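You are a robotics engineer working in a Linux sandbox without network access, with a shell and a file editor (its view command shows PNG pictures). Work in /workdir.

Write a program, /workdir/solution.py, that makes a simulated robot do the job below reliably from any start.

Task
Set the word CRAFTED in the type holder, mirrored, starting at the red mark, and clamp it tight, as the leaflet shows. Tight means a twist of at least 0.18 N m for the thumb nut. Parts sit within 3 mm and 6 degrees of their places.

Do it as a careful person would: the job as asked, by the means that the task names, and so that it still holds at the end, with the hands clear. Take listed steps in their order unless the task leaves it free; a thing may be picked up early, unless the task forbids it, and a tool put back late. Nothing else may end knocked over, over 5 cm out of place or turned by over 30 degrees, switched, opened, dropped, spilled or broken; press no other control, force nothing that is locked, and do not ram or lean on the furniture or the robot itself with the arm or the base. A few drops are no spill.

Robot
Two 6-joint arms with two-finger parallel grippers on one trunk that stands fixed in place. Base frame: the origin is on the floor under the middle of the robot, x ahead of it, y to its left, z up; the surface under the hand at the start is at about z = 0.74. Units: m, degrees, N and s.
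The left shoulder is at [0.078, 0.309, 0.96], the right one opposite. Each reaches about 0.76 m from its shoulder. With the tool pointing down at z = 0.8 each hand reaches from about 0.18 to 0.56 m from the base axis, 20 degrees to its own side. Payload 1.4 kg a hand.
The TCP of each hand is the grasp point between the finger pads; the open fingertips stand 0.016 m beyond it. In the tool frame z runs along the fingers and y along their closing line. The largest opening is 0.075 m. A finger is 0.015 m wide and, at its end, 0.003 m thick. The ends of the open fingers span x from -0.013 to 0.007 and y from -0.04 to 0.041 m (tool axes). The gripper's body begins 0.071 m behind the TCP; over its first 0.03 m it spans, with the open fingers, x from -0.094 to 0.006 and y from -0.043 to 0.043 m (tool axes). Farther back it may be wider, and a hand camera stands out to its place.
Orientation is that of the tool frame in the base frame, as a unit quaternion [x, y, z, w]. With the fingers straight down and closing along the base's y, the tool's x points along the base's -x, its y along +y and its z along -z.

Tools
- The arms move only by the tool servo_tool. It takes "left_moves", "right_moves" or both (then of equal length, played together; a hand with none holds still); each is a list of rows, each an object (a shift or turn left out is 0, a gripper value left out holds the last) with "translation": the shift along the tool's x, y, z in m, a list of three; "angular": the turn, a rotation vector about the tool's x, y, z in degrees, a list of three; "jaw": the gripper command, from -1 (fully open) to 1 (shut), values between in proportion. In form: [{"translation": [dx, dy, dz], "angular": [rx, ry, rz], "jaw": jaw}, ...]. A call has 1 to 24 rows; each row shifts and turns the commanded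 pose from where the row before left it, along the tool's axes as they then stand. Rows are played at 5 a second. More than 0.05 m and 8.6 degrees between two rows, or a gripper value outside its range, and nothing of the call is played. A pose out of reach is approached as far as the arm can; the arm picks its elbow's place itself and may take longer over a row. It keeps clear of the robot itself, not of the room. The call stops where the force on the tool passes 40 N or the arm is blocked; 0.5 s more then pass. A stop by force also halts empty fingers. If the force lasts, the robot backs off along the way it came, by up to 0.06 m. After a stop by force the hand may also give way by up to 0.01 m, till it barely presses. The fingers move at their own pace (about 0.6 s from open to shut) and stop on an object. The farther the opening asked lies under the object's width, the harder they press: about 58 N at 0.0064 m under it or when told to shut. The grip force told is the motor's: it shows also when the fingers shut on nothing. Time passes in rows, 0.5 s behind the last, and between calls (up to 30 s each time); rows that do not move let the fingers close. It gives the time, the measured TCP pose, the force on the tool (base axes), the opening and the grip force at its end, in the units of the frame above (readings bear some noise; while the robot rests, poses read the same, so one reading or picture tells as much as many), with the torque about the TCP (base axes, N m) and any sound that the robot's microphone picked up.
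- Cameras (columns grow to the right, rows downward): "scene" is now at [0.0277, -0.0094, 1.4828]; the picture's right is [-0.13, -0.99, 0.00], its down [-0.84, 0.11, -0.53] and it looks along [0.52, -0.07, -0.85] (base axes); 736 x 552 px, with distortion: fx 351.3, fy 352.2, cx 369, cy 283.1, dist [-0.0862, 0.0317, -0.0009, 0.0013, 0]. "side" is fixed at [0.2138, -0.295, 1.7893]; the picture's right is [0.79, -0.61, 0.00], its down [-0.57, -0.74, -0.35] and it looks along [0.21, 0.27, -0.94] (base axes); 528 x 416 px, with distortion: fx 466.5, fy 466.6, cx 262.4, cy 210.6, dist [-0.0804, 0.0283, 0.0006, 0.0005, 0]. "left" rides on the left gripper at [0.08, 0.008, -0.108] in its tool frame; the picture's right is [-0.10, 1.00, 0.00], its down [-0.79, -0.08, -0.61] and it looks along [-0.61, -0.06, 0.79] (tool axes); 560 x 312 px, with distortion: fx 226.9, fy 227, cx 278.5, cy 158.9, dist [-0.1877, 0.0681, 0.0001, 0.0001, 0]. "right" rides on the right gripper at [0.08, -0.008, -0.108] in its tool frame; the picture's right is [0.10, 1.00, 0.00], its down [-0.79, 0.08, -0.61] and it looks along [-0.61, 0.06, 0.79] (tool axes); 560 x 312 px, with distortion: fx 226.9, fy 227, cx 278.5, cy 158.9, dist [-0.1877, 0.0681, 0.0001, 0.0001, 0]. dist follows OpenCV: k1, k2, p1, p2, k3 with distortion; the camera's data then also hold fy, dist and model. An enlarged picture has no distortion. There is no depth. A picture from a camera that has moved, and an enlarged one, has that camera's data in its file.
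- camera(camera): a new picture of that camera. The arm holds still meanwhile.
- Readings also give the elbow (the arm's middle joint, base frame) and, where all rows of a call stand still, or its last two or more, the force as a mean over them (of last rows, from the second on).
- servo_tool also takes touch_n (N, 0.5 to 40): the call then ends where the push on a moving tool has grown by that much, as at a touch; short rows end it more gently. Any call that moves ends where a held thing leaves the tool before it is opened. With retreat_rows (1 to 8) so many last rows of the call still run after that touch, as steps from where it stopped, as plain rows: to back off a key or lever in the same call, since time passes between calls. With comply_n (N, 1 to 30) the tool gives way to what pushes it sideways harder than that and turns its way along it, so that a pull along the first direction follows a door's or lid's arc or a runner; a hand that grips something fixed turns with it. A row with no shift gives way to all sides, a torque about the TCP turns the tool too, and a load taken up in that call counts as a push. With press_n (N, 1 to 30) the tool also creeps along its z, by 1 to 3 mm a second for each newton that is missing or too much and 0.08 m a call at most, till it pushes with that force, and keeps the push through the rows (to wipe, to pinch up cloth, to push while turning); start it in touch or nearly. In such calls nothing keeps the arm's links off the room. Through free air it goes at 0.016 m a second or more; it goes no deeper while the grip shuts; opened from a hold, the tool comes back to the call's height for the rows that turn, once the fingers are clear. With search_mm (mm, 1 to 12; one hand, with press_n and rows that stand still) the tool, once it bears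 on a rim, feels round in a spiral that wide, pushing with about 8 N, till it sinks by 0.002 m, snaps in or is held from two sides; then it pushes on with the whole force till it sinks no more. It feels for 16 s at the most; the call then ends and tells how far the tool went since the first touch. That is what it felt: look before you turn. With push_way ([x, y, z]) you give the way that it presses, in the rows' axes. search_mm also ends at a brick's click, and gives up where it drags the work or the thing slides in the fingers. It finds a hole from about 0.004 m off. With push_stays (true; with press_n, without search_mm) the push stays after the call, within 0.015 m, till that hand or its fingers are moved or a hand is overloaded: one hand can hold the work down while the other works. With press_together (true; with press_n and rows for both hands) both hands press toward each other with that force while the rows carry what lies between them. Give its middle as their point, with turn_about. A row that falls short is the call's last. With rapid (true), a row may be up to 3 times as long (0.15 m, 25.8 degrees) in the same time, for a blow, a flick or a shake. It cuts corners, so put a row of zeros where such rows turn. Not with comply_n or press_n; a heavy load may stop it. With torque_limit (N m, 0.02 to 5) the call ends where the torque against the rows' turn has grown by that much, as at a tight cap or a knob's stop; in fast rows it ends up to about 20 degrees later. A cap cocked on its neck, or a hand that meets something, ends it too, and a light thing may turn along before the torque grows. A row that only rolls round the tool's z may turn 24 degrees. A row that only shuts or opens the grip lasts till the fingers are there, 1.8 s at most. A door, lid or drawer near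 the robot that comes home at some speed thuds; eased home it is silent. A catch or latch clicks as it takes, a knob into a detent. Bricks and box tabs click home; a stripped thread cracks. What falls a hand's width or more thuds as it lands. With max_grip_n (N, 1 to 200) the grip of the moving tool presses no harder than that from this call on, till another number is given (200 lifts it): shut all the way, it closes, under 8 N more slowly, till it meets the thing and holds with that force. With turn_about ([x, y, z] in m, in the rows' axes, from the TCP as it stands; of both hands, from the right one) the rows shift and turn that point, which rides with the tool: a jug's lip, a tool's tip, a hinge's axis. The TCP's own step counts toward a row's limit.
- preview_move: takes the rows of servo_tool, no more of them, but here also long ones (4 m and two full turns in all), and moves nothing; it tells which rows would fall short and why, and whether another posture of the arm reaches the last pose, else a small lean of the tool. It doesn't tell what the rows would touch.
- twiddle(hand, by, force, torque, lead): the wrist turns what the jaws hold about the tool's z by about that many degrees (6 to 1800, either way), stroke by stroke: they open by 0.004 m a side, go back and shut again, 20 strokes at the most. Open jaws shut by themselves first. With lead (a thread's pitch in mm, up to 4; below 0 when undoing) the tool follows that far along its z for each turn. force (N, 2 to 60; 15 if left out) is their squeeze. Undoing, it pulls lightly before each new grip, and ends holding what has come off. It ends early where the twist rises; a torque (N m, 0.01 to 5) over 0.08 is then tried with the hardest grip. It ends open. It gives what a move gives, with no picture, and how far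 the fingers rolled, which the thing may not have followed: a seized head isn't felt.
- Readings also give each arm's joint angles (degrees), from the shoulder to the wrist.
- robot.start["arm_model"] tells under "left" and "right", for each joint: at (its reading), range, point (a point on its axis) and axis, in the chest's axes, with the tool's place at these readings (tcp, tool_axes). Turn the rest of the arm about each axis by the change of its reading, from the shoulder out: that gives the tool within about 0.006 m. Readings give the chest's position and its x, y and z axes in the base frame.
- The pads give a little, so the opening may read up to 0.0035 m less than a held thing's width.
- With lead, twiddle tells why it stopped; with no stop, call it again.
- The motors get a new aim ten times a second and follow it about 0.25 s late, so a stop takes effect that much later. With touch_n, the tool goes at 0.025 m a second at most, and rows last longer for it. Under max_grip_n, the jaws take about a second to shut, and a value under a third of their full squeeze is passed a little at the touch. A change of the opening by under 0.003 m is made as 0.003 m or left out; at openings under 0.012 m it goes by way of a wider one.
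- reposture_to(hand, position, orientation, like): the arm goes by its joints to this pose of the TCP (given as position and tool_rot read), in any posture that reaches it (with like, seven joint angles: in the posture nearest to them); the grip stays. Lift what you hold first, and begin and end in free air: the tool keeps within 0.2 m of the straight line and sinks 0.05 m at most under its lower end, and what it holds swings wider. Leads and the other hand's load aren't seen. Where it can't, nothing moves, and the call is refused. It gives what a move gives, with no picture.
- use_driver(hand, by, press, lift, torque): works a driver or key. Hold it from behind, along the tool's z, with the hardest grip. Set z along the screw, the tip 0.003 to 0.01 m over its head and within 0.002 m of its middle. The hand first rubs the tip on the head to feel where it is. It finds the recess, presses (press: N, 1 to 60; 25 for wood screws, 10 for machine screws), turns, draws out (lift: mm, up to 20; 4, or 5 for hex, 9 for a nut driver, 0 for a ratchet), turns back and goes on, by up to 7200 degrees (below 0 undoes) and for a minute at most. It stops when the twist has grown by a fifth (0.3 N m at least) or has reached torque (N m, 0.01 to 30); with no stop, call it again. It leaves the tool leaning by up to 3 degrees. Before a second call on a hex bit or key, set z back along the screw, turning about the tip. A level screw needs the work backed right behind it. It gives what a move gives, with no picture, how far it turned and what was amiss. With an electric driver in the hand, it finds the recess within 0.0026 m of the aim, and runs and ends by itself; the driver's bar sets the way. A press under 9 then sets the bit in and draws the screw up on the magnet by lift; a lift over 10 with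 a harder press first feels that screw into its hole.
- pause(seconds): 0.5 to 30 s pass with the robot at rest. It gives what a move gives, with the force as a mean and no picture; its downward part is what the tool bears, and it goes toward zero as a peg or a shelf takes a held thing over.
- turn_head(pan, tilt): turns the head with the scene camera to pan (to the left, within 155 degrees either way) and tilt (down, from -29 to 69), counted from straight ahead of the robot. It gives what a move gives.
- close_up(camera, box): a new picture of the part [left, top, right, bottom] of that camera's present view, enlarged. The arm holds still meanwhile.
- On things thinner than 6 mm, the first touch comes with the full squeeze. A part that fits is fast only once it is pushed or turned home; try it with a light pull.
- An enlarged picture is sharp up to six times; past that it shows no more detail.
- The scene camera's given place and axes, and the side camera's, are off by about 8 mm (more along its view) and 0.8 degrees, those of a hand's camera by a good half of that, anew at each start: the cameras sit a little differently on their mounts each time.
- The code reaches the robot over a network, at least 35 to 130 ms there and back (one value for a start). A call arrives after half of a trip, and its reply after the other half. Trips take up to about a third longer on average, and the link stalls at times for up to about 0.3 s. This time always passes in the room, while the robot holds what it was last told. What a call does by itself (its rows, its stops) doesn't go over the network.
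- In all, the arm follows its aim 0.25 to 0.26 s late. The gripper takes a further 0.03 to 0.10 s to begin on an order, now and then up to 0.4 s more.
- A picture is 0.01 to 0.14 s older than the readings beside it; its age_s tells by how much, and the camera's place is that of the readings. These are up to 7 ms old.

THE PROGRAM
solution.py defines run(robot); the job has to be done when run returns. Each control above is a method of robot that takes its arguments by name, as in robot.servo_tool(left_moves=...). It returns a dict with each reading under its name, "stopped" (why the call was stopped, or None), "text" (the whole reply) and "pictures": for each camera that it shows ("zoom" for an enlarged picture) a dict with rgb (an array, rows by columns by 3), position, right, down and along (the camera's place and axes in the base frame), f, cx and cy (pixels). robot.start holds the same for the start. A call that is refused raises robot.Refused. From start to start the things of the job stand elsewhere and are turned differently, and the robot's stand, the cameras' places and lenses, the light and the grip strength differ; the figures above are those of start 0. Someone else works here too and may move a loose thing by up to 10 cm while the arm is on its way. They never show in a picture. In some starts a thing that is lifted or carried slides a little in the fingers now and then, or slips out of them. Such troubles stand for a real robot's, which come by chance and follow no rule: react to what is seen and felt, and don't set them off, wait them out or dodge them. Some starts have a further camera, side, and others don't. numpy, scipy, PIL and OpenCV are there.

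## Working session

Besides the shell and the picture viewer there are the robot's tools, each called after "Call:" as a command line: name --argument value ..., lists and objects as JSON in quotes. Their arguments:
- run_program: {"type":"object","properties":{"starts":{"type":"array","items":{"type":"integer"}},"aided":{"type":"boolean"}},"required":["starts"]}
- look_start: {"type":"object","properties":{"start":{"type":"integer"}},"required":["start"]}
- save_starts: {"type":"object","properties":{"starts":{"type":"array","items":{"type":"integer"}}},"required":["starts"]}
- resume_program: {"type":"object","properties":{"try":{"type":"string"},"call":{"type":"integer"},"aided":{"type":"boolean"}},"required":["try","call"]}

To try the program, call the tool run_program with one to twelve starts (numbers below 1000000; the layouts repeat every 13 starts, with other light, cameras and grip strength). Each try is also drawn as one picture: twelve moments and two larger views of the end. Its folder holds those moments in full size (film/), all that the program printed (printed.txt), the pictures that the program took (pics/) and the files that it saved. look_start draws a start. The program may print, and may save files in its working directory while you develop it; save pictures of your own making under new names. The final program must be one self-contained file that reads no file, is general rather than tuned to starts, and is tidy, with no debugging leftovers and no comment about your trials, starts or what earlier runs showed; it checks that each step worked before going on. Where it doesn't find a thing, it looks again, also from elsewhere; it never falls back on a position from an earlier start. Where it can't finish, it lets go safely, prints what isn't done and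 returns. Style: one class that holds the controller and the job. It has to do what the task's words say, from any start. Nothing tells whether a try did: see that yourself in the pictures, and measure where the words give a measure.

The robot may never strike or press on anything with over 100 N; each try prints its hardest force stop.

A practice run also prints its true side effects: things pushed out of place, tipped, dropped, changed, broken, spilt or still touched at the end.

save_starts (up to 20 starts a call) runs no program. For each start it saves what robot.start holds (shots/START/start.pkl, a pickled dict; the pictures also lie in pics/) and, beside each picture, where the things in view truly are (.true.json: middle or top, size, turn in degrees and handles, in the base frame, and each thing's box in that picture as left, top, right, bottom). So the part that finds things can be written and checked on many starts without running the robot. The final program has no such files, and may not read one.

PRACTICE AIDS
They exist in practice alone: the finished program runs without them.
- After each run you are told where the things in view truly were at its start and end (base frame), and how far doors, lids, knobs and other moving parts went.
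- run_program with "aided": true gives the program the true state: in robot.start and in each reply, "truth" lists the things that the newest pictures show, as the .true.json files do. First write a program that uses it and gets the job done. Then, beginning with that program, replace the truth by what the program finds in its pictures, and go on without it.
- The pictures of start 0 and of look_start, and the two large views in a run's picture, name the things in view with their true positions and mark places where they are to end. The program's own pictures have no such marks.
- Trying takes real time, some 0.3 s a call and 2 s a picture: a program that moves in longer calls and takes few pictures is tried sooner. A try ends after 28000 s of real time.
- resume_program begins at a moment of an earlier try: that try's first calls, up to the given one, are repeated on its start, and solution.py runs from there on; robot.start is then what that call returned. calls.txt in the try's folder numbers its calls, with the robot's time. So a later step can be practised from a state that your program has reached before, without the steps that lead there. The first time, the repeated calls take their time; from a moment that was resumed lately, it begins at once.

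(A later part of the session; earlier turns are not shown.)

```bash
cd /workdir; cat src/e_job.py
```

```text
# ---------------------------------------------------------------- the job

TRAVEL_HEIGHT = TABLE + 0.052
OVERVIEW = (0.5, 0.0, TABLE)
STAND = block("robot's stand", np.array([(-0.2, -0.42), (-0.2, 0.42), (0.2, 0.42), (0.2, -0.42)]), 0.135)
SWIVELS, TILTS = np.arange(0, 360, 15), np.arange(-40, 56, 5)
AWKWARD = 0.5 * ((TILTS - 15) / 35) ** 2
SPOTS = np.array([(x, y) for x in np.arange(0.29, 0.48, 0.03) for y in np.arange(-0.28, 0.29, 0.04)])
SPARE, AMPLE, NUT_ROOM = 0.005, 0.0085, 0.042
NUT_DOWN = PLATE_TOP + 2.3
TWIST = 0.3
TIGHTENING = (1, -1, 1)
PATIENCE = 10


@cache
def spot_tools():
    """The tool's poses on a piece that stands on the table, by spot, heading and tilt."""
    tools = np.array([[grip_pose((0, 0), yaw, tilt, TABLE + 0.012, TABLE + 0.027) for tilt in TILTS] for yaw in SWIVELS])
    return np.array([shifted(tools, [*spot, 0]) for spot in SPOTS])


@cache
def spot_penalties():
    """What those poses cost by their tilt; infinite where the hand would come near the robot's stand."""
    body = hand_points(26)[1]
    room = np.array([clearance(placed(tools, body), [STAND]) for tools in spot_tools()])
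    return np.where(room < 0.012, np.inf, AWKWARD)


def onward(efforts, ends):
    """The cost of going on from each spot and heading, given what each grip (arm, swivel, tilt) costs at its far end."""
    return np.min([(np.roll(efforts, -k, 2) + ends[:, None, None, k]).min((0, 3)) for k in range(len(SWIVELS))], 0) + 1.5


def setback(reason):
    """A step went wrong in a way that a new look at the table may mend."""
    raise InterruptedError(reason)


class Typesetter:
    """Sets the word in the holder and clamps it: look at the table, do the next thing that is missing, look again."""

    def __init__(self, robot):
        self.robot = robot
        self.reply = robot.start
        self.lenses = robot.start["pictures"]
        self.arms = [self.new_arm(name) for name in ARM_BASES]
        self.head = None
        self.overview = None
        self.holder = self.plate = self.plate_home = self.turning = None
        self.fixtures, self.boards, self.loose, self.row = [], [], [], []
        self.nuts, self.tight, self.nut_rests, self.failed_grips = {}, [], [], []
        self.plate_on = False
        self.detours = self.stalls = 0

    # ------------------------------------------------------------ readings and motion

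    def new_arm(self, name):
        base = np.add(ARM_BASES[name], [0, 0, self.reply["chest position"][2]])
        T = self.reading(name)
        q = ik(base, T)
        return Record(name=name, base=base, outward=np.sign(base[1]), read=q, slack=np.zeros(6), goal=q, aim=T, way=np.zeros(6), lag=LAG_ON.copy(),
                      error=np.zeros(15), doubt=ARM_DOUBT.copy(), looked_from=q, eye=inv(T) @ camera_pose(self.lenses[name]),
                      opening=0.075, held=None, hold=None, hold_known=False, refuge=None, parked=False, calibrated=False)

    def reading(self, name):
        return pose(self.reply[name + "_position"], Rotation.from_quat(self.reply[name + "_tool_rot"]).as_matrix())

    def call(self, control, **arguments):
        reply = getattr(self.robot, control)(**arguments)
        if "left_position" in reply:
            self.reply = reply
            for arm in self.arms:
                arm.read = ik(arm.base, self.reading(arm.name))
                arm.opening = reply[arm.name + "_gripper_width"]
        return reply

    def true_pose(self, arm, q):
        """Where the fingers are when the links stand at q, by what the hand's camera has shown so far."""
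        return nudged(shifted(fk(arm.base, q + arm.error[:6]), arm.error[6:9]), arm.error[9:])

    def tool(self, arm):
        return self.true_pose(arm, arm.read + arm.slack)

    def joints_for(self, arm, T):
        """The joint readings at which the fingers come to T, at the end of an exact move."""
        return ik(arm.base, shifted(nudged(T, -arm.error[9:]), -arm.error[6:9])) - arm.error[:6] + APPROACH * PLAY

    def play(self, arm, rows, **options):
        """Send rows to the robot. Gives the reason if the arm stopped early; the command then rests at the measured pose."""
        arm.parked = False
        for first in range(-(-len(rows) % 24), len(rows), 24):
            reply = self.call("servo_tool", **{arm.name + "_moves": rows[max(first, 0):first + 24]}, **options)
            stopped = reply["stopped"] or "fell short" * any("out of reach" in key for key in reply)
            if stopped:
                arm.goal, arm.aim, arm.way = arm.read, self.reading(arm.name), np.zeros(6)
                return stopped
        return None

    def follow(self, arm, path, jaw=None, **options):
        """Lead the joints along a path, each aimed ahead by its lag."""
        rows = []
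        for q in path:
            q = np.clip(q, *JOINT_RANGE)
            arm.way = np.where(np.abs(q - arm.goal) > 0.03, np.sign(q - arm.goal), arm.way)
            rows += rows_to(arm, fk(arm.base, q + arm.way * np.where(arm.way == APPROACH, arm.lag, LAG_BACK)))
            arm.slack, arm.goal = np.clip(arm.slack - (q - arm.goal), -PLAY, PLAY), q
        if jaw is not None:
            rows[0]["jaw"] = jaw
        return self.play(arm, rows, **options)

    def relax(self, arm):
        """Take the command back to where the hand is, so that it neither presses nor springs when the jaws open."""
        arm.goal, arm.way = arm.read, np.zeros(6)
        self.play(arm, rows_to(arm, self.reading(arm.name)))

    def aim_afresh(self, arm):
        """Set the robot's command outright to the arm's goal; rows only change it, and it is altered where they fall short."""
        T = fk(arm.base, arm.goal)
        with suppress(self.robot.Refused):
            self.call("reposture_to", hand=arm.name, position=T[:3, 3].tolist(), like=self.reply[arm.name + "_joint angles"],
                      orientation=Rotation.from_matrix(T[:3, :3]).as_quat().tolist())
            arm.aim, arm.way = T, np.zeros(6)

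    def move(self, arm, path, **options):
        if min(q[2] for q in path) < min(JOINT_RANGE[0, 2], arm.goal[2]) - 0.5:
            setback(f"the {arm.name} arm doesn't reach that far")
        if stopped := self.follow(arm, path, **options):
            setback(f"the {arm.name} arm {stopped}")

    def set_jaw(self, arm, opening, **options):
        self.call("servo_tool", **{arm.name + "_moves": [{"jaw": jaw_for(opening)}] * 7}, **options)

    def upwards(self, arm, rise, step=0.012):
        count = int(abs(rise) / step) + 1
        return [lifted(arm.base, arm.goal, rise * (i + 1) / count) for i in range(count)]

    def hand_cloud(self, arm):
        """Points of the hand and of what it holds, in the tool frame."""
        points = list(hand_points(round(arm.opening / MM)))
        if arm.held:
            points.append(apply(arm.hold, arm.held.form.corners))
        return np.concatenate(points)

    def travel(self, arm, q, jaw=None):
        """Go to joints q, or to straight above them, just high enough to pass over everything."""
        cloud = self.hand_cloud(arm)

        def lowest(joints):
            return apply(self.true_pose(arm, joints), cloud)[:, 2].min()

        def route(corners):
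            line = [p for a, b in zip(corners, corners[1:]) for p in between(a, b, int(np.max(np.abs(b - a) / [4, 5, 6, 7, 7, 7.5])) + 1)]
            heights = np.linspace(*np.maximum([lowest(arm.goal), lowest(q)], TRAVEL_HEIGHT), len(line) + 1)[1:]
            return [lifted(arm.base, p, height - lowest(p)) for p, height in zip(line, heights)]

        def room(path):
            return clearance(np.array([apply(self.true_pose(arm, p), cloud) for p in path]), self.fixtures + [STAND]).min()

        def drawn_in(joints):
            return joints + 0.5 * (np.r_[joints[0], 15, 95, 55, joints[4:]] - joints)

        path = route([arm.goal, q])
        if room(path) < 0.015:
            path = max(path, route([arm.goal, drawn_in(arm.goal), drawn_in(q), q]), key=room)
        rise = TRAVEL_HEIGHT - lowest(arm.goal)
        self.move(arm, (self.upwards(arm, rise) if rise > 0.002 else []) + path, jaw=jaw)

    def settle(self, arm, q, across=0.004, along=0.004):
        """Come down on joints q from just above, and again while the readings are off by too much across or along the way.

        Gives False if the hand keeps stopping short, as on something that is in its way.
        """
        short = 0
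        for attempt in range(6):
            height = fk(arm.base, arm.goal)[2, 3] - fk(arm.base, q)[2, 3]
            path = self.upwards(arm, 0.036 - height) if height < 0.03 else []
            top, middle = lifted(arm.base, q, max(height, 0.036)) - APPROACH * BACK_OFF, lifted(arm.base, q, 0.021)
            start = path[-1] if path else arm.goal
            path += between(start, top - APPROACH * 0.2, int(np.abs(top - start).max() / 3) + 1)
            self.move(arm, path + [top] + between(top, middle, 5) + between(middle, q, 5))
            miss, slack = gap(fk(arm.base, q), fk(arm.base, arm.read)), 1 + 0.1 * attempt
            if miss[2] < 0.009:
                arm.lag = np.clip(arm.lag + 0.33 * APPROACH * (q - arm.read), LAG_ON - 1.2, LAG_ON + 1.2)
            short = short + 1 if miss[2] > max(0.005, along * slack) else 0
            if short == 3 or "leant on" in self.reply["text"]:
                return False
            if np.linalg.norm(miss[:2]) < across * slack and abs(miss[2]) < along * slack:
                break
        return True

    def park(self, arm):
        if not arm.parked:
            self.travel(arm, np.array([40 * arm.outward, -5, 105, 73, 0, 0]))
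            self.aim_afresh(arm)
            self.fade_error(arm)
            arm.parked = True

    def hover(self, arm, q, jaw=None):
        """With the other arm out of the way, come to rest above joints q. It ends with an exact move, so that a look from there holds."""
        for other in self.arms:
            if other is not arm:
                self.park(other)
        self.travel(arm, q, jaw)
        self.settle(arm, arm.goal, 0.008, 0.006)

    # ------------------------------------------------------------ pictures

    def zoom(self, camera, eye, point, times):
        """A view of a camera at pose eye, enlarged around a point."""
        lens = self.lenses[camera]
        local = apply(inv(eye), point)
        xy = local[:2] / max(local[2], 0.02)
        xy /= max(1.0, np.linalg.norm(xy) / 1.3)
        r2 = xy @ xy
        pixel = np.array([lens["cx"], lens["cy"]]) + lens["f"] * xy * (1 + lens["dist"][0] * r2 + lens["dist"][1] * r2 * r2)
        size = np.array(lens["rgb"].shape[1::-1])
        half = size / times / 2
        pixel = np.clip(pixel, half, size - half)
        return view_of(self.call("close_up", camera=camera, box=np.r_[pixel - half, pixel + half].tolist())["pictures"]["zoom"], eye)

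    def obstacles(self, without=None):
        items = [self.holder, self.plate, *self.row, *self.nuts.values(), *self.loose, *self.fixtures]
        items = [item for item in items if item and not (item.name == "unknown" and self.on_holder(item))]
        return [item for item in items if item is not without and all(item is not arm.held for arm in self.arms)]

    def mounted(self):
        """What sits in its place in the holder."""
        return [*self.row, *[self.plate] * self.plate_on, *self.nuts.values()]

    def members(self, item):
        """The things that are measured as one with a thing: the holder goes with what sits still in it."""
        return [item] + [part for part in self.mounted() if item is self.holder and part is not self.turning]

    def assembly(self, item):
        return joined([(part.form, inv(item.T) @ part.T) for part in self.members(item)]) if item is self.holder else item.form

    def covers(self, arm, item):
        """What may hide parts of a thing from the hand's camera."""
        tool, skipped = self.tool(arm), self.fixtures + self.members(item)
        parts = [(other.form, other.T) for other in self.obstacles(item) if other not in skipped and apart(other.T, item.T) < 0.2]
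        if arm.held and arm.held is not item:
            parts.append((arm.held.form, tool @ arm.hold))
        return parts + [(finger_shape(round(arm.opening / MM, 1)), tool)]

    def calibrate_eye(self, arm):
        """Find where the hand's camera really sits, from its view of the fingertips."""
        self.travel(arm, ik(arm.base, pose([0.36, 0.2 * arm.outward, TABLE + 0.13], hand_turn(0, -5))))
        sights = []
        for opening in (0.016, 0.04, 0.075):
            self.set_jaw(arm, opening + 0.001)
            view = self.zoom(arm.name, arm.eye, [0, 0, 0.003], 3.2)
            sights.append((view, [(finger_shape(round(arm.opening / MM, 1)), pose())]))
        view, ((form, _),) = sights[-1]
        starts = [best_shift(view, form, pose(arm.eye[:3, 2] * depth * MM), (), 0.014)[1] for depth in range(-15, 16, 5)]
        fits = [refine(sights, T, pose(), spread_of(0.01, 0.2), reaches=(10, 8, 6, 6, 4, 4, 3, 2, 2)) for T in starts]
        best = max(fits, key=lambda result: result.support)
        if best.support < 0.4:
            setback(f"the {arm.name} camera doesn't show the fingertips clearly")
        arm.eye = inv(best.T) @ arm.eye

    def error_map(self, arm, item):
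        """How a thing's seen pose shifts with each part of the arm's error."""
        lever = np.eye(6)
        lever[:3, 3:] = np.cross(item.T[:3, 3] - self.tool(arm)[:3, 3], np.eye(3))
        return lever @ np.hstack([jacobian(arm.base, arm.read + arm.error[:6]), np.eye(6)[:, :3], np.eye(6)])

    def fade_error(self, arm):
        """What was known of the arm's error fades with the way that the arm has come since."""
        keep = np.exp(-np.linalg.norm(arm.read - arm.looked_from) / 40)
        fade = np.diag([1] * 9 + [keep] * 6)
        arm.error, arm.looked_from = fade @ arm.error, arm.read
        fresh = block_diag(np.eye(6) * 0.1 ** 2, np.eye(3) * 1e-7, (1 - keep ** 2) * LOCAL_DOUBT + spread_of(0.0008, 0.15))
        arm.doubt = fade @ arm.doubt @ fade + fresh

    def glance(self, arm, point, times):
        """A new view of the hand's camera."""
        self.fade_error(arm)
        return self.zoom(arm.name, self.tool(arm) @ arm.eye, point, times)

    def look(self, arm, item, reach, view):
        """Find a thing in a view of the hand's camera, and share what differs between the thing's pose and the arm's error."""
        view.T = self.tool(arm) @ arm.eye
        H = self.error_map(arm, item)
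        spread = item.doubt + H @ arm.doubt @ H.T
        found = locate(view, self.assembly(item), item.T, 4 * spread, self.covers(arm, item), reach)
        if found.support < 0.42 or found.count < 40:
            return False
        seen = inv(view.T) @ found.T
        along = np.r_[unit(item.T[:3, 3] - view.T[:3, 3]), 0, 0, 0]
        noise = found.spread + spread_of(0.0001, 0.1) + np.outer(along, along) * 0.0005 ** 2
        miss = gap(item.T, found.T)
        own = item.doubt
        if miss @ np.linalg.solve(spread + noise, miss) > 40:
            own = own + spread_of([0.02, 0.02, 0.004], [3, 3, 20])
        weight = np.linalg.inv(own + H @ arm.doubt @ H.T + noise)
        before = item.T
        for _ in range(3):
            miss = gap(item.T, self.tool(arm) @ arm.eye @ seen)
            arm.error = arm.error - arm.doubt @ H.T @ weight @ miss
            item.T = nudged(item.T, own @ weight @ miss)
        for part in self.mounted() * (item is self.holder):
            part.T = item.T @ inv(before) @ part.T
        arm.doubt = arm.doubt - arm.doubt @ H.T @ weight @ H @ arm.doubt
        view.T = self.tool(arm) @ arm.eye
        return True

    def look_at_held(self, arm, view):
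        """Measure how the held thing sits in the fingers. Once that is known, its distance is kept unless it has clearly slid."""
        tool, item = self.tool(arm), arm.held
        view.T, item.T = tool @ arm.eye, tool @ arm.hold
        axes, covers = block_diag(tool[:3, :3], tool[:3, :3]), self.covers(arm, item)
        free = axes @ spread_of([0.002, 0.0007, 0.002], [1.5, 5, 1.5]) @ axes.T
        found = locate(view, item.form, item.T, free, covers, 0.006, axis=tool[:3, 1])
        if arm.hold_known:
            along = np.r_[unit(item.T[:3, 3] - view.T[:3, 3]), 0, 0, 0]
            same = fit(view, item.form, item.T, spread_of(0.0002, 0.3) - np.outer(along, along) * 0.000199 ** 2, covers, reaches=(3, 2, 2))
            found = found if found.support > same.support + 0.12 else same
        if found.support < 0.3:
            return False
        arm.hold, arm.hold_known = inv(tool) @ found.T, True
        return True

    def calibrate_arm(self, arm):
        """Learn the arm's joint offsets from the holder, seen from two postures."""
        towards = self.holder.T[:3, 3] - arm.base
        distance = min(np.linalg.norm(towards[:2]) - 0.06, 0.47)
        place = arm.base * [1, 1, 0] + turn("z", heading(towards)) @ [distance, 0, TABLE + 0.13]
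        seen = 0
        for swivel, tilt in ((0, 18), (-35, 25), (30, 12), (0, 30)):
            self.hover(arm, self.joints_for(arm, pose(place, hand_turn(heading(towards) + swivel * arm.outward, tilt))))
            seen += self.look(arm, self.holder, 0.02 if seen else 0.05, self.glance(arm, middle_of(self.holder), 1.4))
            if seen == 2:
                return
        if not seen:
            setback(f"the {arm.name} camera doesn't find the holder")

    def calibrate(self, arm):
        if not arm.calibrated:
            self.calibrate_eye(arm)
            self.calibrate_arm(arm)
            self.park(arm)
            arm.calibrated = True
```

```bash
cd /workdir; cat src/g_plan.py src/head.txt
```

```text
    # ------------------------------------------------------------ planning

    def tightness(self, tools, opening, item, grace=0.0):
        """A cost for each of some tool poses: it grows as the hand nears other things, and where a grip has just failed."""
        fingers, body = (placed(tools, points) for points in hand_points(round(opening / MM)))
        others = self.obstacles(item) + [STAND]
        room = np.minimum(clearance(fingers, others), np.minimum(clearance(body, others), body[..., 2].min(1) - TABLE) - 0.005)
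        failures = sum(np.linalg.norm((tools - T) * [1, 1, 1, 8], axis=(1, 2)) < 0.2 for T in self.failed_grips)
        touches = (room < 0.001 - grace) | (fingers[..., 2].min(1) < TABLE - grace)
        return np.where(touches, np.inf, 2 * np.maximum(1 - room / 0.008, 0) ** 2 + failures)

    def reach_cost(self, arm, tools):
        nominal = tools.copy()
        nominal[..., :3, 3] -= arm.error[6:9]
        return strain(ik(arm.base, nominal) - arm.error[:6])

    def grace(self):
        """By how much tighter places are tried when the work stalls."""
        return np.clip(self.stalls - 3, 0, 3) * MM

    def grip_costs(self, item, swivels, spare, without):
        """What it costs each arm to have its hand on a thing, by swivel and tilt."""
        costs = np.full((len(self.arms), len(SWIVELS), len(TILTS)), np.inf)
        for k in np.flatnonzero(np.isin(SWIVELS, swivels)):
            tools = np.array([grip_on(item, SWIVELS[k], tilt) for tilt in TILTS])
            costs[:, k] = [self.reach_cost(arm, tools) + AWKWARD for arm in self.arms]
            able = np.isfinite(costs[:, k]).any(0)
            width = width_across(item, tools[0])[1]
            costs[:, k, able] += self.tightness(tools[able], width + 2 * spare, without, self.grace())
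            if spare:
                costs[:, k, able] += np.where(np.isinf(self.tightness(tools[able], width, without, self.grace() + MM)), 8, 0)
        return costs

    def spot_costs(self, arm, item):
        """How hard it is for an arm to work on a thing on the table, by spot, heading and tilt."""
        others = self.obstacles(item)
        near, far = (clearance(np.array([ring(*spot, TABLE + 0.003, radius, 12) for spot in SPOTS]), others) for radius in (0.02, 0.065))
        return self.reach_cost(arm, spot_tools()) + spot_penalties() + np.where(near < 0.02, np.inf, 1 - far / 0.03)[:, None, None]

    def plan(self, item, goal, wanted):
        """The next move that brings a thing towards its goal: straight there, or first to a free spot, turned or set upright."""
        swivels = SWIVELS if item.name == "nut" else (0, 180)
        turns = swivels if item.name in ("nut", SPACER) else (0,)
        ends = self.grip_costs(thing(item.name, item.form, goal), swivels, 0.0, item)
        ends[..., TILTS > STRETCHED] = np.inf
        twins = np.array([np.roll(ends, -int(angle / 15), 1) for angle in turns])
        picks = self.grip_costs(item, SWIVELS, SPARE, item)
        if not is_round(item):
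            picks += np.array([0, 3, 4, np.inf])[np.abs(wrap(SWIVELS, 90)).astype(int) // 15, None]
        direct = picks + twins
        twin, a, k, j = np.unravel_index(direct.argmin(), direct.shape)
        limit = direct.min() if wanted and lean_of(item.T) < 8 else np.inf
        detour = self.plan_detour(item, picks, twins.min(0), limit - 2 * self.detours)
        if detour or not np.isfinite(limit):
            return detour
        item.T = item.T @ flat((0, 0, 0), -turns[twin])
        return Record(arm=self.arms[a], grip=inv(item.T) @ grip_on(item, (SWIVELS[k] + turns[twin]) % 360, TILTS[j]), rest=None)

    def plan_detour(self, item, picks, ends, limit):
        """The best move to a free spot, if it and what must follow cost less than limit.

        An option holds the grips' costs, the tilt at which each is put down, the cost of going on from each spot and
        bearing, and by how many swivels the hand's heading leads that bearing. What doesn't stand is tipped by a quarter turn.
        """
        efforts = np.array([self.spot_costs(arm, item) for arm in self.arms])
        then, squared = onward(efforts, ends), (np.arange(len(SWIVELS)) + 3) // 6 * 6
        options = [(picks, TILTS, then, squared)]
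        if item.stance != "upright":
            then = np.minimum(then, then.min() + 4)
            then = np.roll(then + np.roll(then, 12, 1), 6 * (item.stance == "front"), 1) / 2
            if item.stance == "head":
                then = np.minimum(efforts[..., 0], np.roll(efforts[..., TILTS == STRETCHED][..., 0], 12, 2)).min(0)
            swing, allowed = (98, 20) if item.stance == "front" else (90, 12)
            options, rightings = [], np.full_like(picks, np.inf)
            for k, sign in ((0, 1), (12, -1)):
                tilts = np.clip(np.round((TILTS + sign * swing) / 5).astype(int) * 5, -35, 45)
                lean = np.abs(TILTS + sign * swing - tilts)
                extra = np.full(picks.shape[1:], np.inf)
                extra[... if is_round(item) else k] = np.where(lean > allowed, np.inf, 1.5 * (lean / allowed) ** 2)
                options.append((picks + extra, tilts, then, np.full_like(squared, k)))
                rest = (efforts + np.roll(then, k, 1)[..., None]).min((1, 2))[:, np.searchsorted(TILTS, tilts)]
                rightings = np.minimum(rightings, extra + rest[:, None])
            options.append((picks, TILTS, onward(efforts, rightings), squared))
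        best = None
        for takes, tilts, then, leads in options:
            a, k, j = np.nonzero(np.isfinite(takes))
            yaw = (leads[k, None] + np.arange(len(SWIVELS))) % len(SWIVELS)
            total = takes[a, k, j][:, None, None] + efforts[a[:, None], :, yaw, np.searchsorted(TILTS, tilts[j])[:, None]] + then.T
            for index in np.argsort(total, None)[:1500]:
                n, y, spot = np.unravel_index(index, total.shape)
                if total[n, y, spot] >= limit:
                    break
                pick = grip_on(item, SWIVELS[k[n]], TILTS[j[n]])
                hold = hold_on(item, pick)
                tool = set_down_pose(item.form, hold, SPOTS[spot], SWIVELS[yaw[n, y]], tilts[j[n]])
                cost = total[n, y, spot] + self.tightness(tool[None], width_across(item, pick)[1] + 2 * SPARE, item)[0]
                if cost < limit:
                    best, limit = Record(arm=self.arms[a[n]], grip=inv(item.T) @ pick, rest=tool @ hold), cost
        return best

    def plan_plate(self, plate, goal):
        """The move of the plate to its goal. Far away it is taken with a cant, which it may lose in the fingers."""
        ways = np.array(list(product((0, 180), TILTS[TILTS >= 0], (0, -3, 3, -6, 6))))
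        best, least = None, np.inf
        for along in (0.0, 0.012, -0.012, 0.024, -0.024, 0.036, -0.036):
            picks, squares = (np.array([plate_grip(plate, *way, along) for way in ways * [1, 1, k]]) for k in (1, 0))
            width = width_across(plate, squares[0])[1]
            awkward = ((ways[:, 1] - 15) / 35) ** 2 + (ways[:, 2] / 6) ** 2 + (along / 0.03) ** 2
            awkward += self.tightness(picks, width + 2 * SPARE, plate, self.grace())
            for arm, half in product(self.arms, (0, 180)):
                turned = plate.T @ flat((0, 0, 0), half)
                ends = [shifted(goal, 0.003 * UP) @ inv(turned) @ tools for tools in (picks, squares)]
                costs = awkward + self.reach_cost(arm, picks) + np.mean([self.reach_cost(arm, tools) for tools in ends], 0)
                costs += self.tightness(ends[0], width, plate)
                if costs.min() < least:
                    best, least = Record(arm=arm, turned=turned, grip=inv(turned) @ picks[costs.argmin()], rest=None), costs.min()
        if best:
            plate.T = best.turned
        return best

    def plate_rests(self):
        """Where the plate can be laid down, each with a cost, the best first: its rails, and free spots on the table."""
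        spots = np.array([flat([*spot, TABLE], yaw_of(self.holder.T)) for spot in SPOTS])
        room = clearance(placed(spots, plate_shape().points), self.obstacles(self.plate))
        costs = 4 - 100 * room + 5 * np.linalg.norm(SPOTS - (0.4, 0), axis=1)
        return [(self.plate_home, 0)] * (self.plate_home is not None) + [(spots[k], costs[k]) for k in np.argsort(costs) if room[k] > 0.015]

    def plan_plate_detour(self, plate):
        """The move of a plate that has no room at its sides: by an end, with one finger in its window, to its rails or a free spot."""
        ways = list(product((-PLATE_END, PLATE_END), (-90, 90), TILTS[TILTS >= 10]))
        grips = np.array([grip_pose((end, 0), yaw, tilt, 0.001, 0.004) for end, yaw, tilt in ways])
        opening = width_across(plate, plate.T @ grips[0])[1] + 2 * SPARE
        picks = self.tightness(plate.T @ grips, opening, plate, self.grace() + MM) + [((tilt - 35) / 25) ** 2 for _, _, tilt in ways]
        best, least = None, np.inf
        for rest, extra in self.plate_rests():
            extra += 10 * (apart(rest, plate.T) < 0.01)
            for arm, turned in product(self.arms, (rest, rest @ flat((0, 0, 0), 180))):
                costs = extra + picks + self.reach_cost(arm, plate.T @ grips) + self.reach_cost(arm, turned @ grips)
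                if costs.min() < least:
                    costs += self.tightness(turned @ grips, opening, plate)
                if costs.min() < least:
                    best, least = Record(arm=arm, grip=grips[costs.argmin()], rest=turned), costs.min()
        return best

    def refuge(self, arm, item):
        """Where the thing just taken can be put down if its move fails: back where it was, unless that is on the holder."""
        if not self.on_holder(item):
            return item.T
        if item.name == "plate":
            return next((T @ flat((0, 0, 0), 180 * (T[:3, 0] @ item.T[:3, 0] < 0)) for T, _ in self.plate_rests()), None)
        tilt = np.abs(TILTS - np.degrees(np.arcsin(-self.tool(arm)[2, 0]))).argmin()
        efforts = self.spot_costs(arm, item)[..., tilt]
        spot, yaw = np.unravel_index(efforts.argmin(), efforts.shape)
        return set_down_pose(item.form, arm.hold, SPOTS[spot], SWIVELS[yaw], TILTS[tilt]) @ arm.hold

    def plan_strokes(self, nut):
        """The arm, tilt and headings of the widest stroke that turns a nut on its stud."""
        best = None
        for arm in self.arms:
            yaws = heading(nut.T[:3, 3] - arm.base) + np.arange(90, -91, -5)
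            for tilt in range(10, 41, 5):
                tools = np.array([self.stroke_pose(nut, yaw, tilt) for yaw in yaws])
                cost = self.reach_cost(arm, tools) + 0.5 * self.tightness(tools, NUT_ROOM, nut)
                for limit in (0.2, 0.5, 1, 2):
                    for run in np.split(np.arange(len(yaws)), np.flatnonzero(np.diff(cost < limit)) + 1):
                        merit = len(run) - 0.2 * abs(tilt - 15) - 20 * limit
                        if len(run) > 8 and cost[run[0]] < limit and (best is None or merit > best.merit):
                            best = Record(arm=arm, nut=nut, tilt=tilt, first=yaws[run[0]], last=yaws[run[-1]], merit=merit)
        return best

    def stroke_pose(self, nut, yaw, tilt):
        return grip_pose(nut.T[:3, 3], yaw, tilt, nut.T[2, 3] + 0.004, nut.T[2, 3] + NUT_HEIGHT * MM)
"""Sets the word CRAFTED, mirrored, in the type holder and clamps it with the plate and the two thumb nuts.

The head's camera finds the parts; the hands' cameras correct the arms' errors before each grip and each placing.
"""
```

```bash
cd /workdir; cat src/a_geom.py
```

```text
from contextlib import suppress
from functools import cache, lru_cache
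from itertools import product
from types import SimpleNamespace as Record

import cv2
import numpy as np
from numpy.lib.stride_tricks import sliding_window_view
from scipy.linalg import block_diag
from scipy.ndimage import gaussian_filter1d
from scipy.spatial import ConvexHull
from scipy.spatial.transform import Rotation

MM = 0.001
UP = np.array([0.0, 0.0, 1.0])


# ---------------------------------------------------------------- poses

def pose(p=(0, 0, 0), R=None):
    T = np.eye(4)
    T[:3, 3] = p
    if R is not None:
        T[:3, :3] = R
    return T


def turn(axis, degrees):
    axis = np.eye(3)["xyz".index(axis)] if isinstance(axis, str) else unit(axis)
    return Rotation.from_rotvec(axis * np.radians(degrees)).as_matrix()


def flat(p, yaw):
    return pose(p, turn("z", yaw))


def inv(T):
    return pose(-T[:3, :3].T @ T[:3, 3], T[:3, :3].T)


def apply(T, points):
    return np.asarray(points, float) @ T[:3, :3].T + T[:3, 3]


def placed(poses, points):
    """The points as each of an array of poses places them."""
    return poses[..., None, :3, 3] + points @ np.swapaxes(poses[..., :3, :3], -1, -2)


def shifted(T, by):
    return pose(by) @ T


def unit(v):
    v = np.asarray(v, float)
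    return v / np.maximum(np.linalg.norm(v, axis=-1, keepdims=True), 1e-12)


def wrap(degrees, period=360.0):
    return (degrees + period / 2) % period - period / 2


def heading(v):
    return float(np.degrees(np.arctan2(v[1], v[0])))


def yaw_of(T):
    return heading(T[:3, 0])


def lean_of(T):
    return float(np.degrees(np.arccos(np.clip(T[2, 2], -1, 1))))


def rotvec(R):
    return Rotation.from_matrix(R).as_rotvec()


def gap(A, B):
    """Shift (m) and turn (rad), in the base axes, that lead from pose A to pose B."""
    return np.r_[B[:3, 3] - A[:3, 3], rotvec(B[:3, :3] @ A[:3, :3].T)]


def nudged(T, twist):
    return pose(T[:3, 3] + twist[:3], Rotation.from_rotvec(twist[3:]).as_matrix() @ T[:3, :3])


def apart(A, B):
    """Distance in the table's plane between two poses or points."""
    a, b = (np.asarray(v)[:2, 3] if np.ndim(v) == 2 else np.asarray(v)[:2] for v in (A, B))
    return float(np.linalg.norm(a - b))


# ---------------------------------------------------------------- shapes

def slab(x0, x1, y0, y1, z):
    return [(x, y, z) for x in (x0, x1) for y in (y0, y1)]


def box(x0, x1, y0, y1, z0, z1):
    return slab(x0, x1, y0, y1, z0) + slab(x0, x1, y0, y1, z1)


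def ring(x, y, z, r, n=24):
    return [(x + r * np.cos(a), y + r * np.sin(a), z) for a in np.arange(n) * 2 * np.pi / n]


def loop(points):
    return [(p, q) for p, q in zip(points, list(points[1:]) + [points[0]])]


def planes_of(corners):
    return np.unique(ConvexHull(np.array(corners, float)).equations.round(6), axis=0) * [1, 1, 1, MM]


def shape(solids, marks=(), step=1.0, tones=None, creases=True, veils=()):
    """A rigid thing made of convex solids (corner lists, mm), with points sampled on its edges.

    Marks are further lines on its surface, veils are solids that only hide what lies behind them.
    Solids of one tone show no edge where they are flush.
    """
    lines = []
    for corners in solids:
        hull = ConvexHull(np.array(corners, float))
        for i, others in enumerate(hull.neighbors):
            for k, j in enumerate(others):
                if i < j and hull.equations[i, :3] @ hull.equations[j, :3] < 0.9999:
                    lines.append((*hull.points[np.delete(hull.simplices[i], k)], False))
    lines += [(np.array(p, float), np.array(q, float), True) for p, q in marks]
    points, tangents, marked = [], [], []
    for p, q, mark in lines:
        n = int(round(np.linalg.norm(q - p) / step + 0.2 * mark))
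        points += [p + (q - p) * (i + 0.5) / n for i in range(n)]
        tangents += [unit(q - p)] * n
        marked += [mark] * n
    hulls = [planes_of(corners) for corners in [*solids, *veils]]
    corners = np.concatenate([np.array(c, float) for c in [*solids, *veils]]) * MM
    return Record(hulls=hulls, tones=tones or [0] * len(hulls), corners=corners, creases=creases,
                  points=np.array(points) * MM, tangents=np.array(tangents), marked=np.array(marked))


def joined(parts):
    """One shape out of several (shape, pose) parts."""
    hulls = [planes @ inv(T) for form, T in parts for planes in form.hulls]
    tones = [tone + 10 * k for k, (form, _) in enumerate(parts) for tone in form.tones]
    columns = zip(*[(apply(T, form.corners), apply(T, form.points), form.tangents @ T[:3, :3].T, form.marked) for form, T in parts])
    corners, points, tangents, marked = map(np.concatenate, columns)
    return Record(hulls=hulls, tones=tones, corners=corners, creases=True, points=points, tangents=tangents, marked=marked)


def cast(form, T, origin, rays, margin=0.0):
    """Distance, surface normal and tone where each ray first meets the shape."""
    origin, rays = apply(inv(T), origin), rays @ T[:3, :3]
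    depth, normal, tone = np.full(len(rays), np.inf), np.zeros((len(rays), 3)), np.full(len(rays), -1)
    for planes, colour in zip(form.hulls, form.tones):
        slope = rays @ planes[:, :3].T
        slope[np.abs(slope) < 1e-9] = 1e-9
        t = -(planes[:, :3] @ origin + planes[:, 3] - margin) / slope
        entries = np.where(slope < 0, t, -np.inf)
        enter, leave = entries.max(1), np.where(slope > 0, t, np.inf).min(1)
        hit = (enter < leave) & (enter > 0) & (enter < depth)
        depth[hit], normal[hit], tone[hit] = enter[hit], planes[entries.argmax(1)[hit], :3], colour
    return depth, normal, tone


# ---------------------------------------------------------------- pictures

def camera_pose(picture):
    axes = np.column_stack([picture[k] for k in ("right", "down", "along")])
    return pose(picture["position"], Rotation.from_matrix(axes).as_matrix())


def view_of(picture, T):
    """An enlarged picture (no distortion) taken from camera pose T."""
    rgb = np.asarray(picture["rgb"], np.float32)
    soft = cv2.GaussianBlur(np.sqrt(rgb + 6), (0, 0), 0.9)
    gx, gy = (cv2.Sobel(soft, cv2.CV_32F, *order, scale=0.125) for order in ((1, 0), (0, 1)))
    grain = float(np.median(np.sqrt((gx ** 2).sum(2))))
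    return Record(rgb=rgb, soft=soft, gx=gx, gy=gy, grain=grain, T=T, f=float(picture["f"]),
                  centre=np.array([picture["cx"], picture["cy"]], float), size=np.array(rgb.shape[1::-1]))


def project(view, points):
    local = apply(inv(view.T), points)
    return view.centre + view.f * local[..., :2] / np.maximum(local[..., 2:], 0.01)


def rays_of(view, pixels):
    xy = (np.asarray(pixels, float) - view.centre) / view.f
    return unit(np.concatenate([xy, np.ones_like(xy[..., :1])], -1)) @ view.T[:3, :3].T


def on_plane(view, pixels, z):
    rays = rays_of(view, pixels)
    return view.T[:3, 3] + rays * (z - view.T[2, 3]) / rays[..., 2:]


def inside(view, pixels, border=2):
    return np.all((pixels > border) & (pixels < view.size - 1 - border), -1)


def sample(image, pixels):
    grid = np.asarray(pixels, np.float32)
    flat_grid = grid.reshape(len(grid), -1, 2)
    values = cv2.remap(image, flat_grid[..., 0], flat_grid[..., 1], cv2.INTER_LINEAR, borderMode=cv2.BORDER_REPLICATE)
    return values.reshape(grid.shape[:-1] + image.shape[2:])


def edge_pixels(view, T, points, tangents):
    """Pixels of a shape's edge points, and the edges' normals in the picture."""
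    world = apply(T, points)
    pixels = project(view, world)
    along = unit(project(view, world + 1e-4 * tangents @ T[:3, :3].T) - pixels)
    return world, pixels, along[:, ::-1] * [-1, 1]


def visible_edges(view, form, T, covers=()):
    """Indices of the edge points that show in the view; covers are (shape, pose) pairs that may hide them."""
    world, pixels, normals = edge_pixels(view, T, form.points, form.tangents)
    keep = np.flatnonzero(inside(view, pixels, 4) & (apply(inv(view.T), world)[:, 2] > 0.03))
    eye = view.T[:3, 3]
    pixels, normals, distance = pixels[keep], normals[keep], np.linalg.norm(world[keep] - eye, axis=1)
    straight = rays_of(view, pixels)
    shows = cast(form, T, eye, straight, -0.03 * MM)[0] > distance - 0.3 * MM
    for other, place in covers:
        shows &= cast(other, place, eye, straight, 0.6 * MM)[0] > distance - 2 * MM
    (d1, n1, t1), (d2, n2, t2) = (cast(form, T, eye, rays_of(view, pixels + s * normals)) for s in (-0.6, 0.6))
    step = np.abs(np.minimum(d1, 9) - np.minimum(d2, 9)) > 1.5 * MM + 6 * distance / view.f
    differs = (t1 != t2) | form.creases & (((n1 * n2).sum(1) < 0.87) & (t1 >= 0) | step)
    shows &= differs | form.marked[keep]
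    return keep[shows][np.sort(np.unique(np.round(pixels[shows] / 2) @ [1, 4096], return_index=True)[1])]


def balance(normals):
    """Weights of edge points that keep one direction from outvoting the others."""
    weights = 1 / (((normals @ normals[::len(normals) // 100 + 1].T) ** 8).mean(1) + 0.1)
    return weights / weights.sum()


def edge_strength(view, pixels, normals):
    """From 0 to 1: how clearly the picture has an edge of that direction at each pixel."""
    gx, gy = sample(view.gx, pixels), sample(view.gy, pixels)
    nx, ny = (normals[:, k].reshape((-1,) + (1,) * (gx.ndim - 1)) for k in (0, 1))
    across, along = ((gx * nx + gy * ny) ** 2).sum(-1), ((gy * nx - gx * ny) ** 2).sum(-1)
    return across / (across + 6 * along + (3.5 * view.grain + 0.04) ** 2) * inside(view, pixels, 1)


def best_shift(view, form, T, covers, reach):
    """Slide the shape's edges over the picture by up to reach (m); gives the score and the moved pose."""
    chosen = visible_edges(view, form, T, covers)
    if len(chosen) < 12:
        return 0.0, T
    chosen = chosen[::len(chosen) // 250 + 1]
    world, pixels, normals = edge_pixels(view, T, form.points[chosen], form.tangents[chosen])
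    scale = np.median(apply(inv(view.T), world)[:, 2]) / view.f
    radius = reach / scale
    offsets = np.linspace(-radius, radius, 2 * min(int(radius / 1.5) + 1, 40) + 1)
    grid = np.stack(np.meshgrid(offsets, offsets), -1)
    score = np.tensordot(balance(normals), edge_strength(view, pixels[:, None, None] + grid, normals), 1)
    score = cv2.GaussianBlur(score.astype(np.float32), (0, 0), 0.8) * (1 - 0.08 * (grid ** 2).sum(-1) / radius ** 2)
    best = np.unravel_index(score.argmax(), score.shape)
    return float(score[best]), shifted(T, view.T[:3, :2] @ grid[best] * scale)


def edge_offsets(view, pixels, normals, reach):
    """For each edge point, how far along its normal the picture's edge lies, and how clear it is."""
    steps = np.arange(-reach - 1, reach + 1.1, 0.5)
    along = normals[:, ::-1] * [1, -1]
    line = pixels[:, None] + normals[:, None] * steps[:, None]
    profile = sum(sample(view.soft, line + k * along[:, None]) for k in (-2, 0, 2)) / 3
    slope = np.linalg.norm(gaussian_filter1d(profile, 0.8, axis=1, order=1, mode="nearest"), axis=2) * 2
    clear = slope ** 2 / (slope ** 2 + (2.5 * view.grain + 0.03) ** 2)
    peak = (slope[:, 1:-1] >= slope[:, :-2]) & (slope[:, 1:-1] > slope[:, 2:])
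    merit = peak * (clear * slope ** 0.3)[:, 1:-1] * np.exp(-0.5 * (steps[1:-1] / (0.6 * reach)) ** 2)
    rows, best = np.arange(len(pixels)), merit.argmax(1) + 1
    before, at, after = (slope[rows, best + k] for k in (-1, 0, 1))
    fine = np.clip(0.5 * (before - after) / np.minimum(before - 2 * at + after, -1e-9), -1, 1)
    return steps[best] + 0.5 * fine, clear[rows, best] * (merit.max(1) > 0)


def refine(sights, T, prior, spread, covers=(), reaches=(8, 6, 4, 3, 2, 2)):
    """Fit a rigid group to the edges in pictures; each sight is a view and its (shape, pose in the group) parts.

    prior is the expected pose and spread its uncertainty: a 6 x 6 covariance of gap(prior, T).
    """
    stiffness = np.linalg.inv(spread)
    support, count, information = 0.0, 0, stiffness
    for round_, reach in enumerate(reaches):
        if round_ % 3 == 0:
            chosen = [(view, form, place, visible_edges(view, form, T @ place, list(covers) + [
                (other, T @ at) for other, at in parts if at is not place])) for view, parts in sights for form, place in parts]
        rows, offsets, weights, directions = [], [], [], []
        for view, form, place, index in chosen:
            if len(index):
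                world, pixels, normals = edge_pixels(view, T @ place, form.points[index], form.tangents[index])
                offset, clear = edge_offsets(view, pixels, normals, reach)
                depth = apply(inv(view.T), world)[:, 2:]
                pull = np.c_[normals * view.f, -((pixels - view.centre) * normals).sum(1)] / depth @ view.T[:3, :3].T
                rows.append(np.c_[pull, np.cross(world - T[:3, 3], pull)])
                offsets.append(offset)
                weights.append(clear)
                directions.append(normals)
        if not rows:
            break
        J, offset, clear, normals = map(np.concatenate, (rows, offsets, weights, directions))
        twist, back = np.zeros(6), gap(T, prior)
        for scale in (1.0, 0.6, 0.4, 0.3, 0.3):
            weight = clear / (1 + ((offset - J @ twist) / (scale * reach)) ** 2) ** 2
            weight *= min(1.0, 150 / len(offset)) / (0.35 * reach) ** 2
            information = J.T @ (J * weight[:, None]) + stiffness
            twist = np.linalg.solve(information, J.T @ (weight * offset) + stiffness @ back)
        T = nudged(T, twist)
        support, count = float(clear * np.exp(-0.5 * ((offset - J @ twist) / 0.8) ** 2) @ balance(normals)), len(offset)
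    return Record(T=T, support=support, count=count, spread=np.linalg.inv(information))


def spread_of(shift, degrees):
    """Covariance of a pose from its uncertainty in place (m) and in turn, each one number or one for each base axis."""
    return np.diag(np.r_[np.broadcast_to(shift, 3), np.radians(np.broadcast_to(degrees, 3))] ** 2)
```

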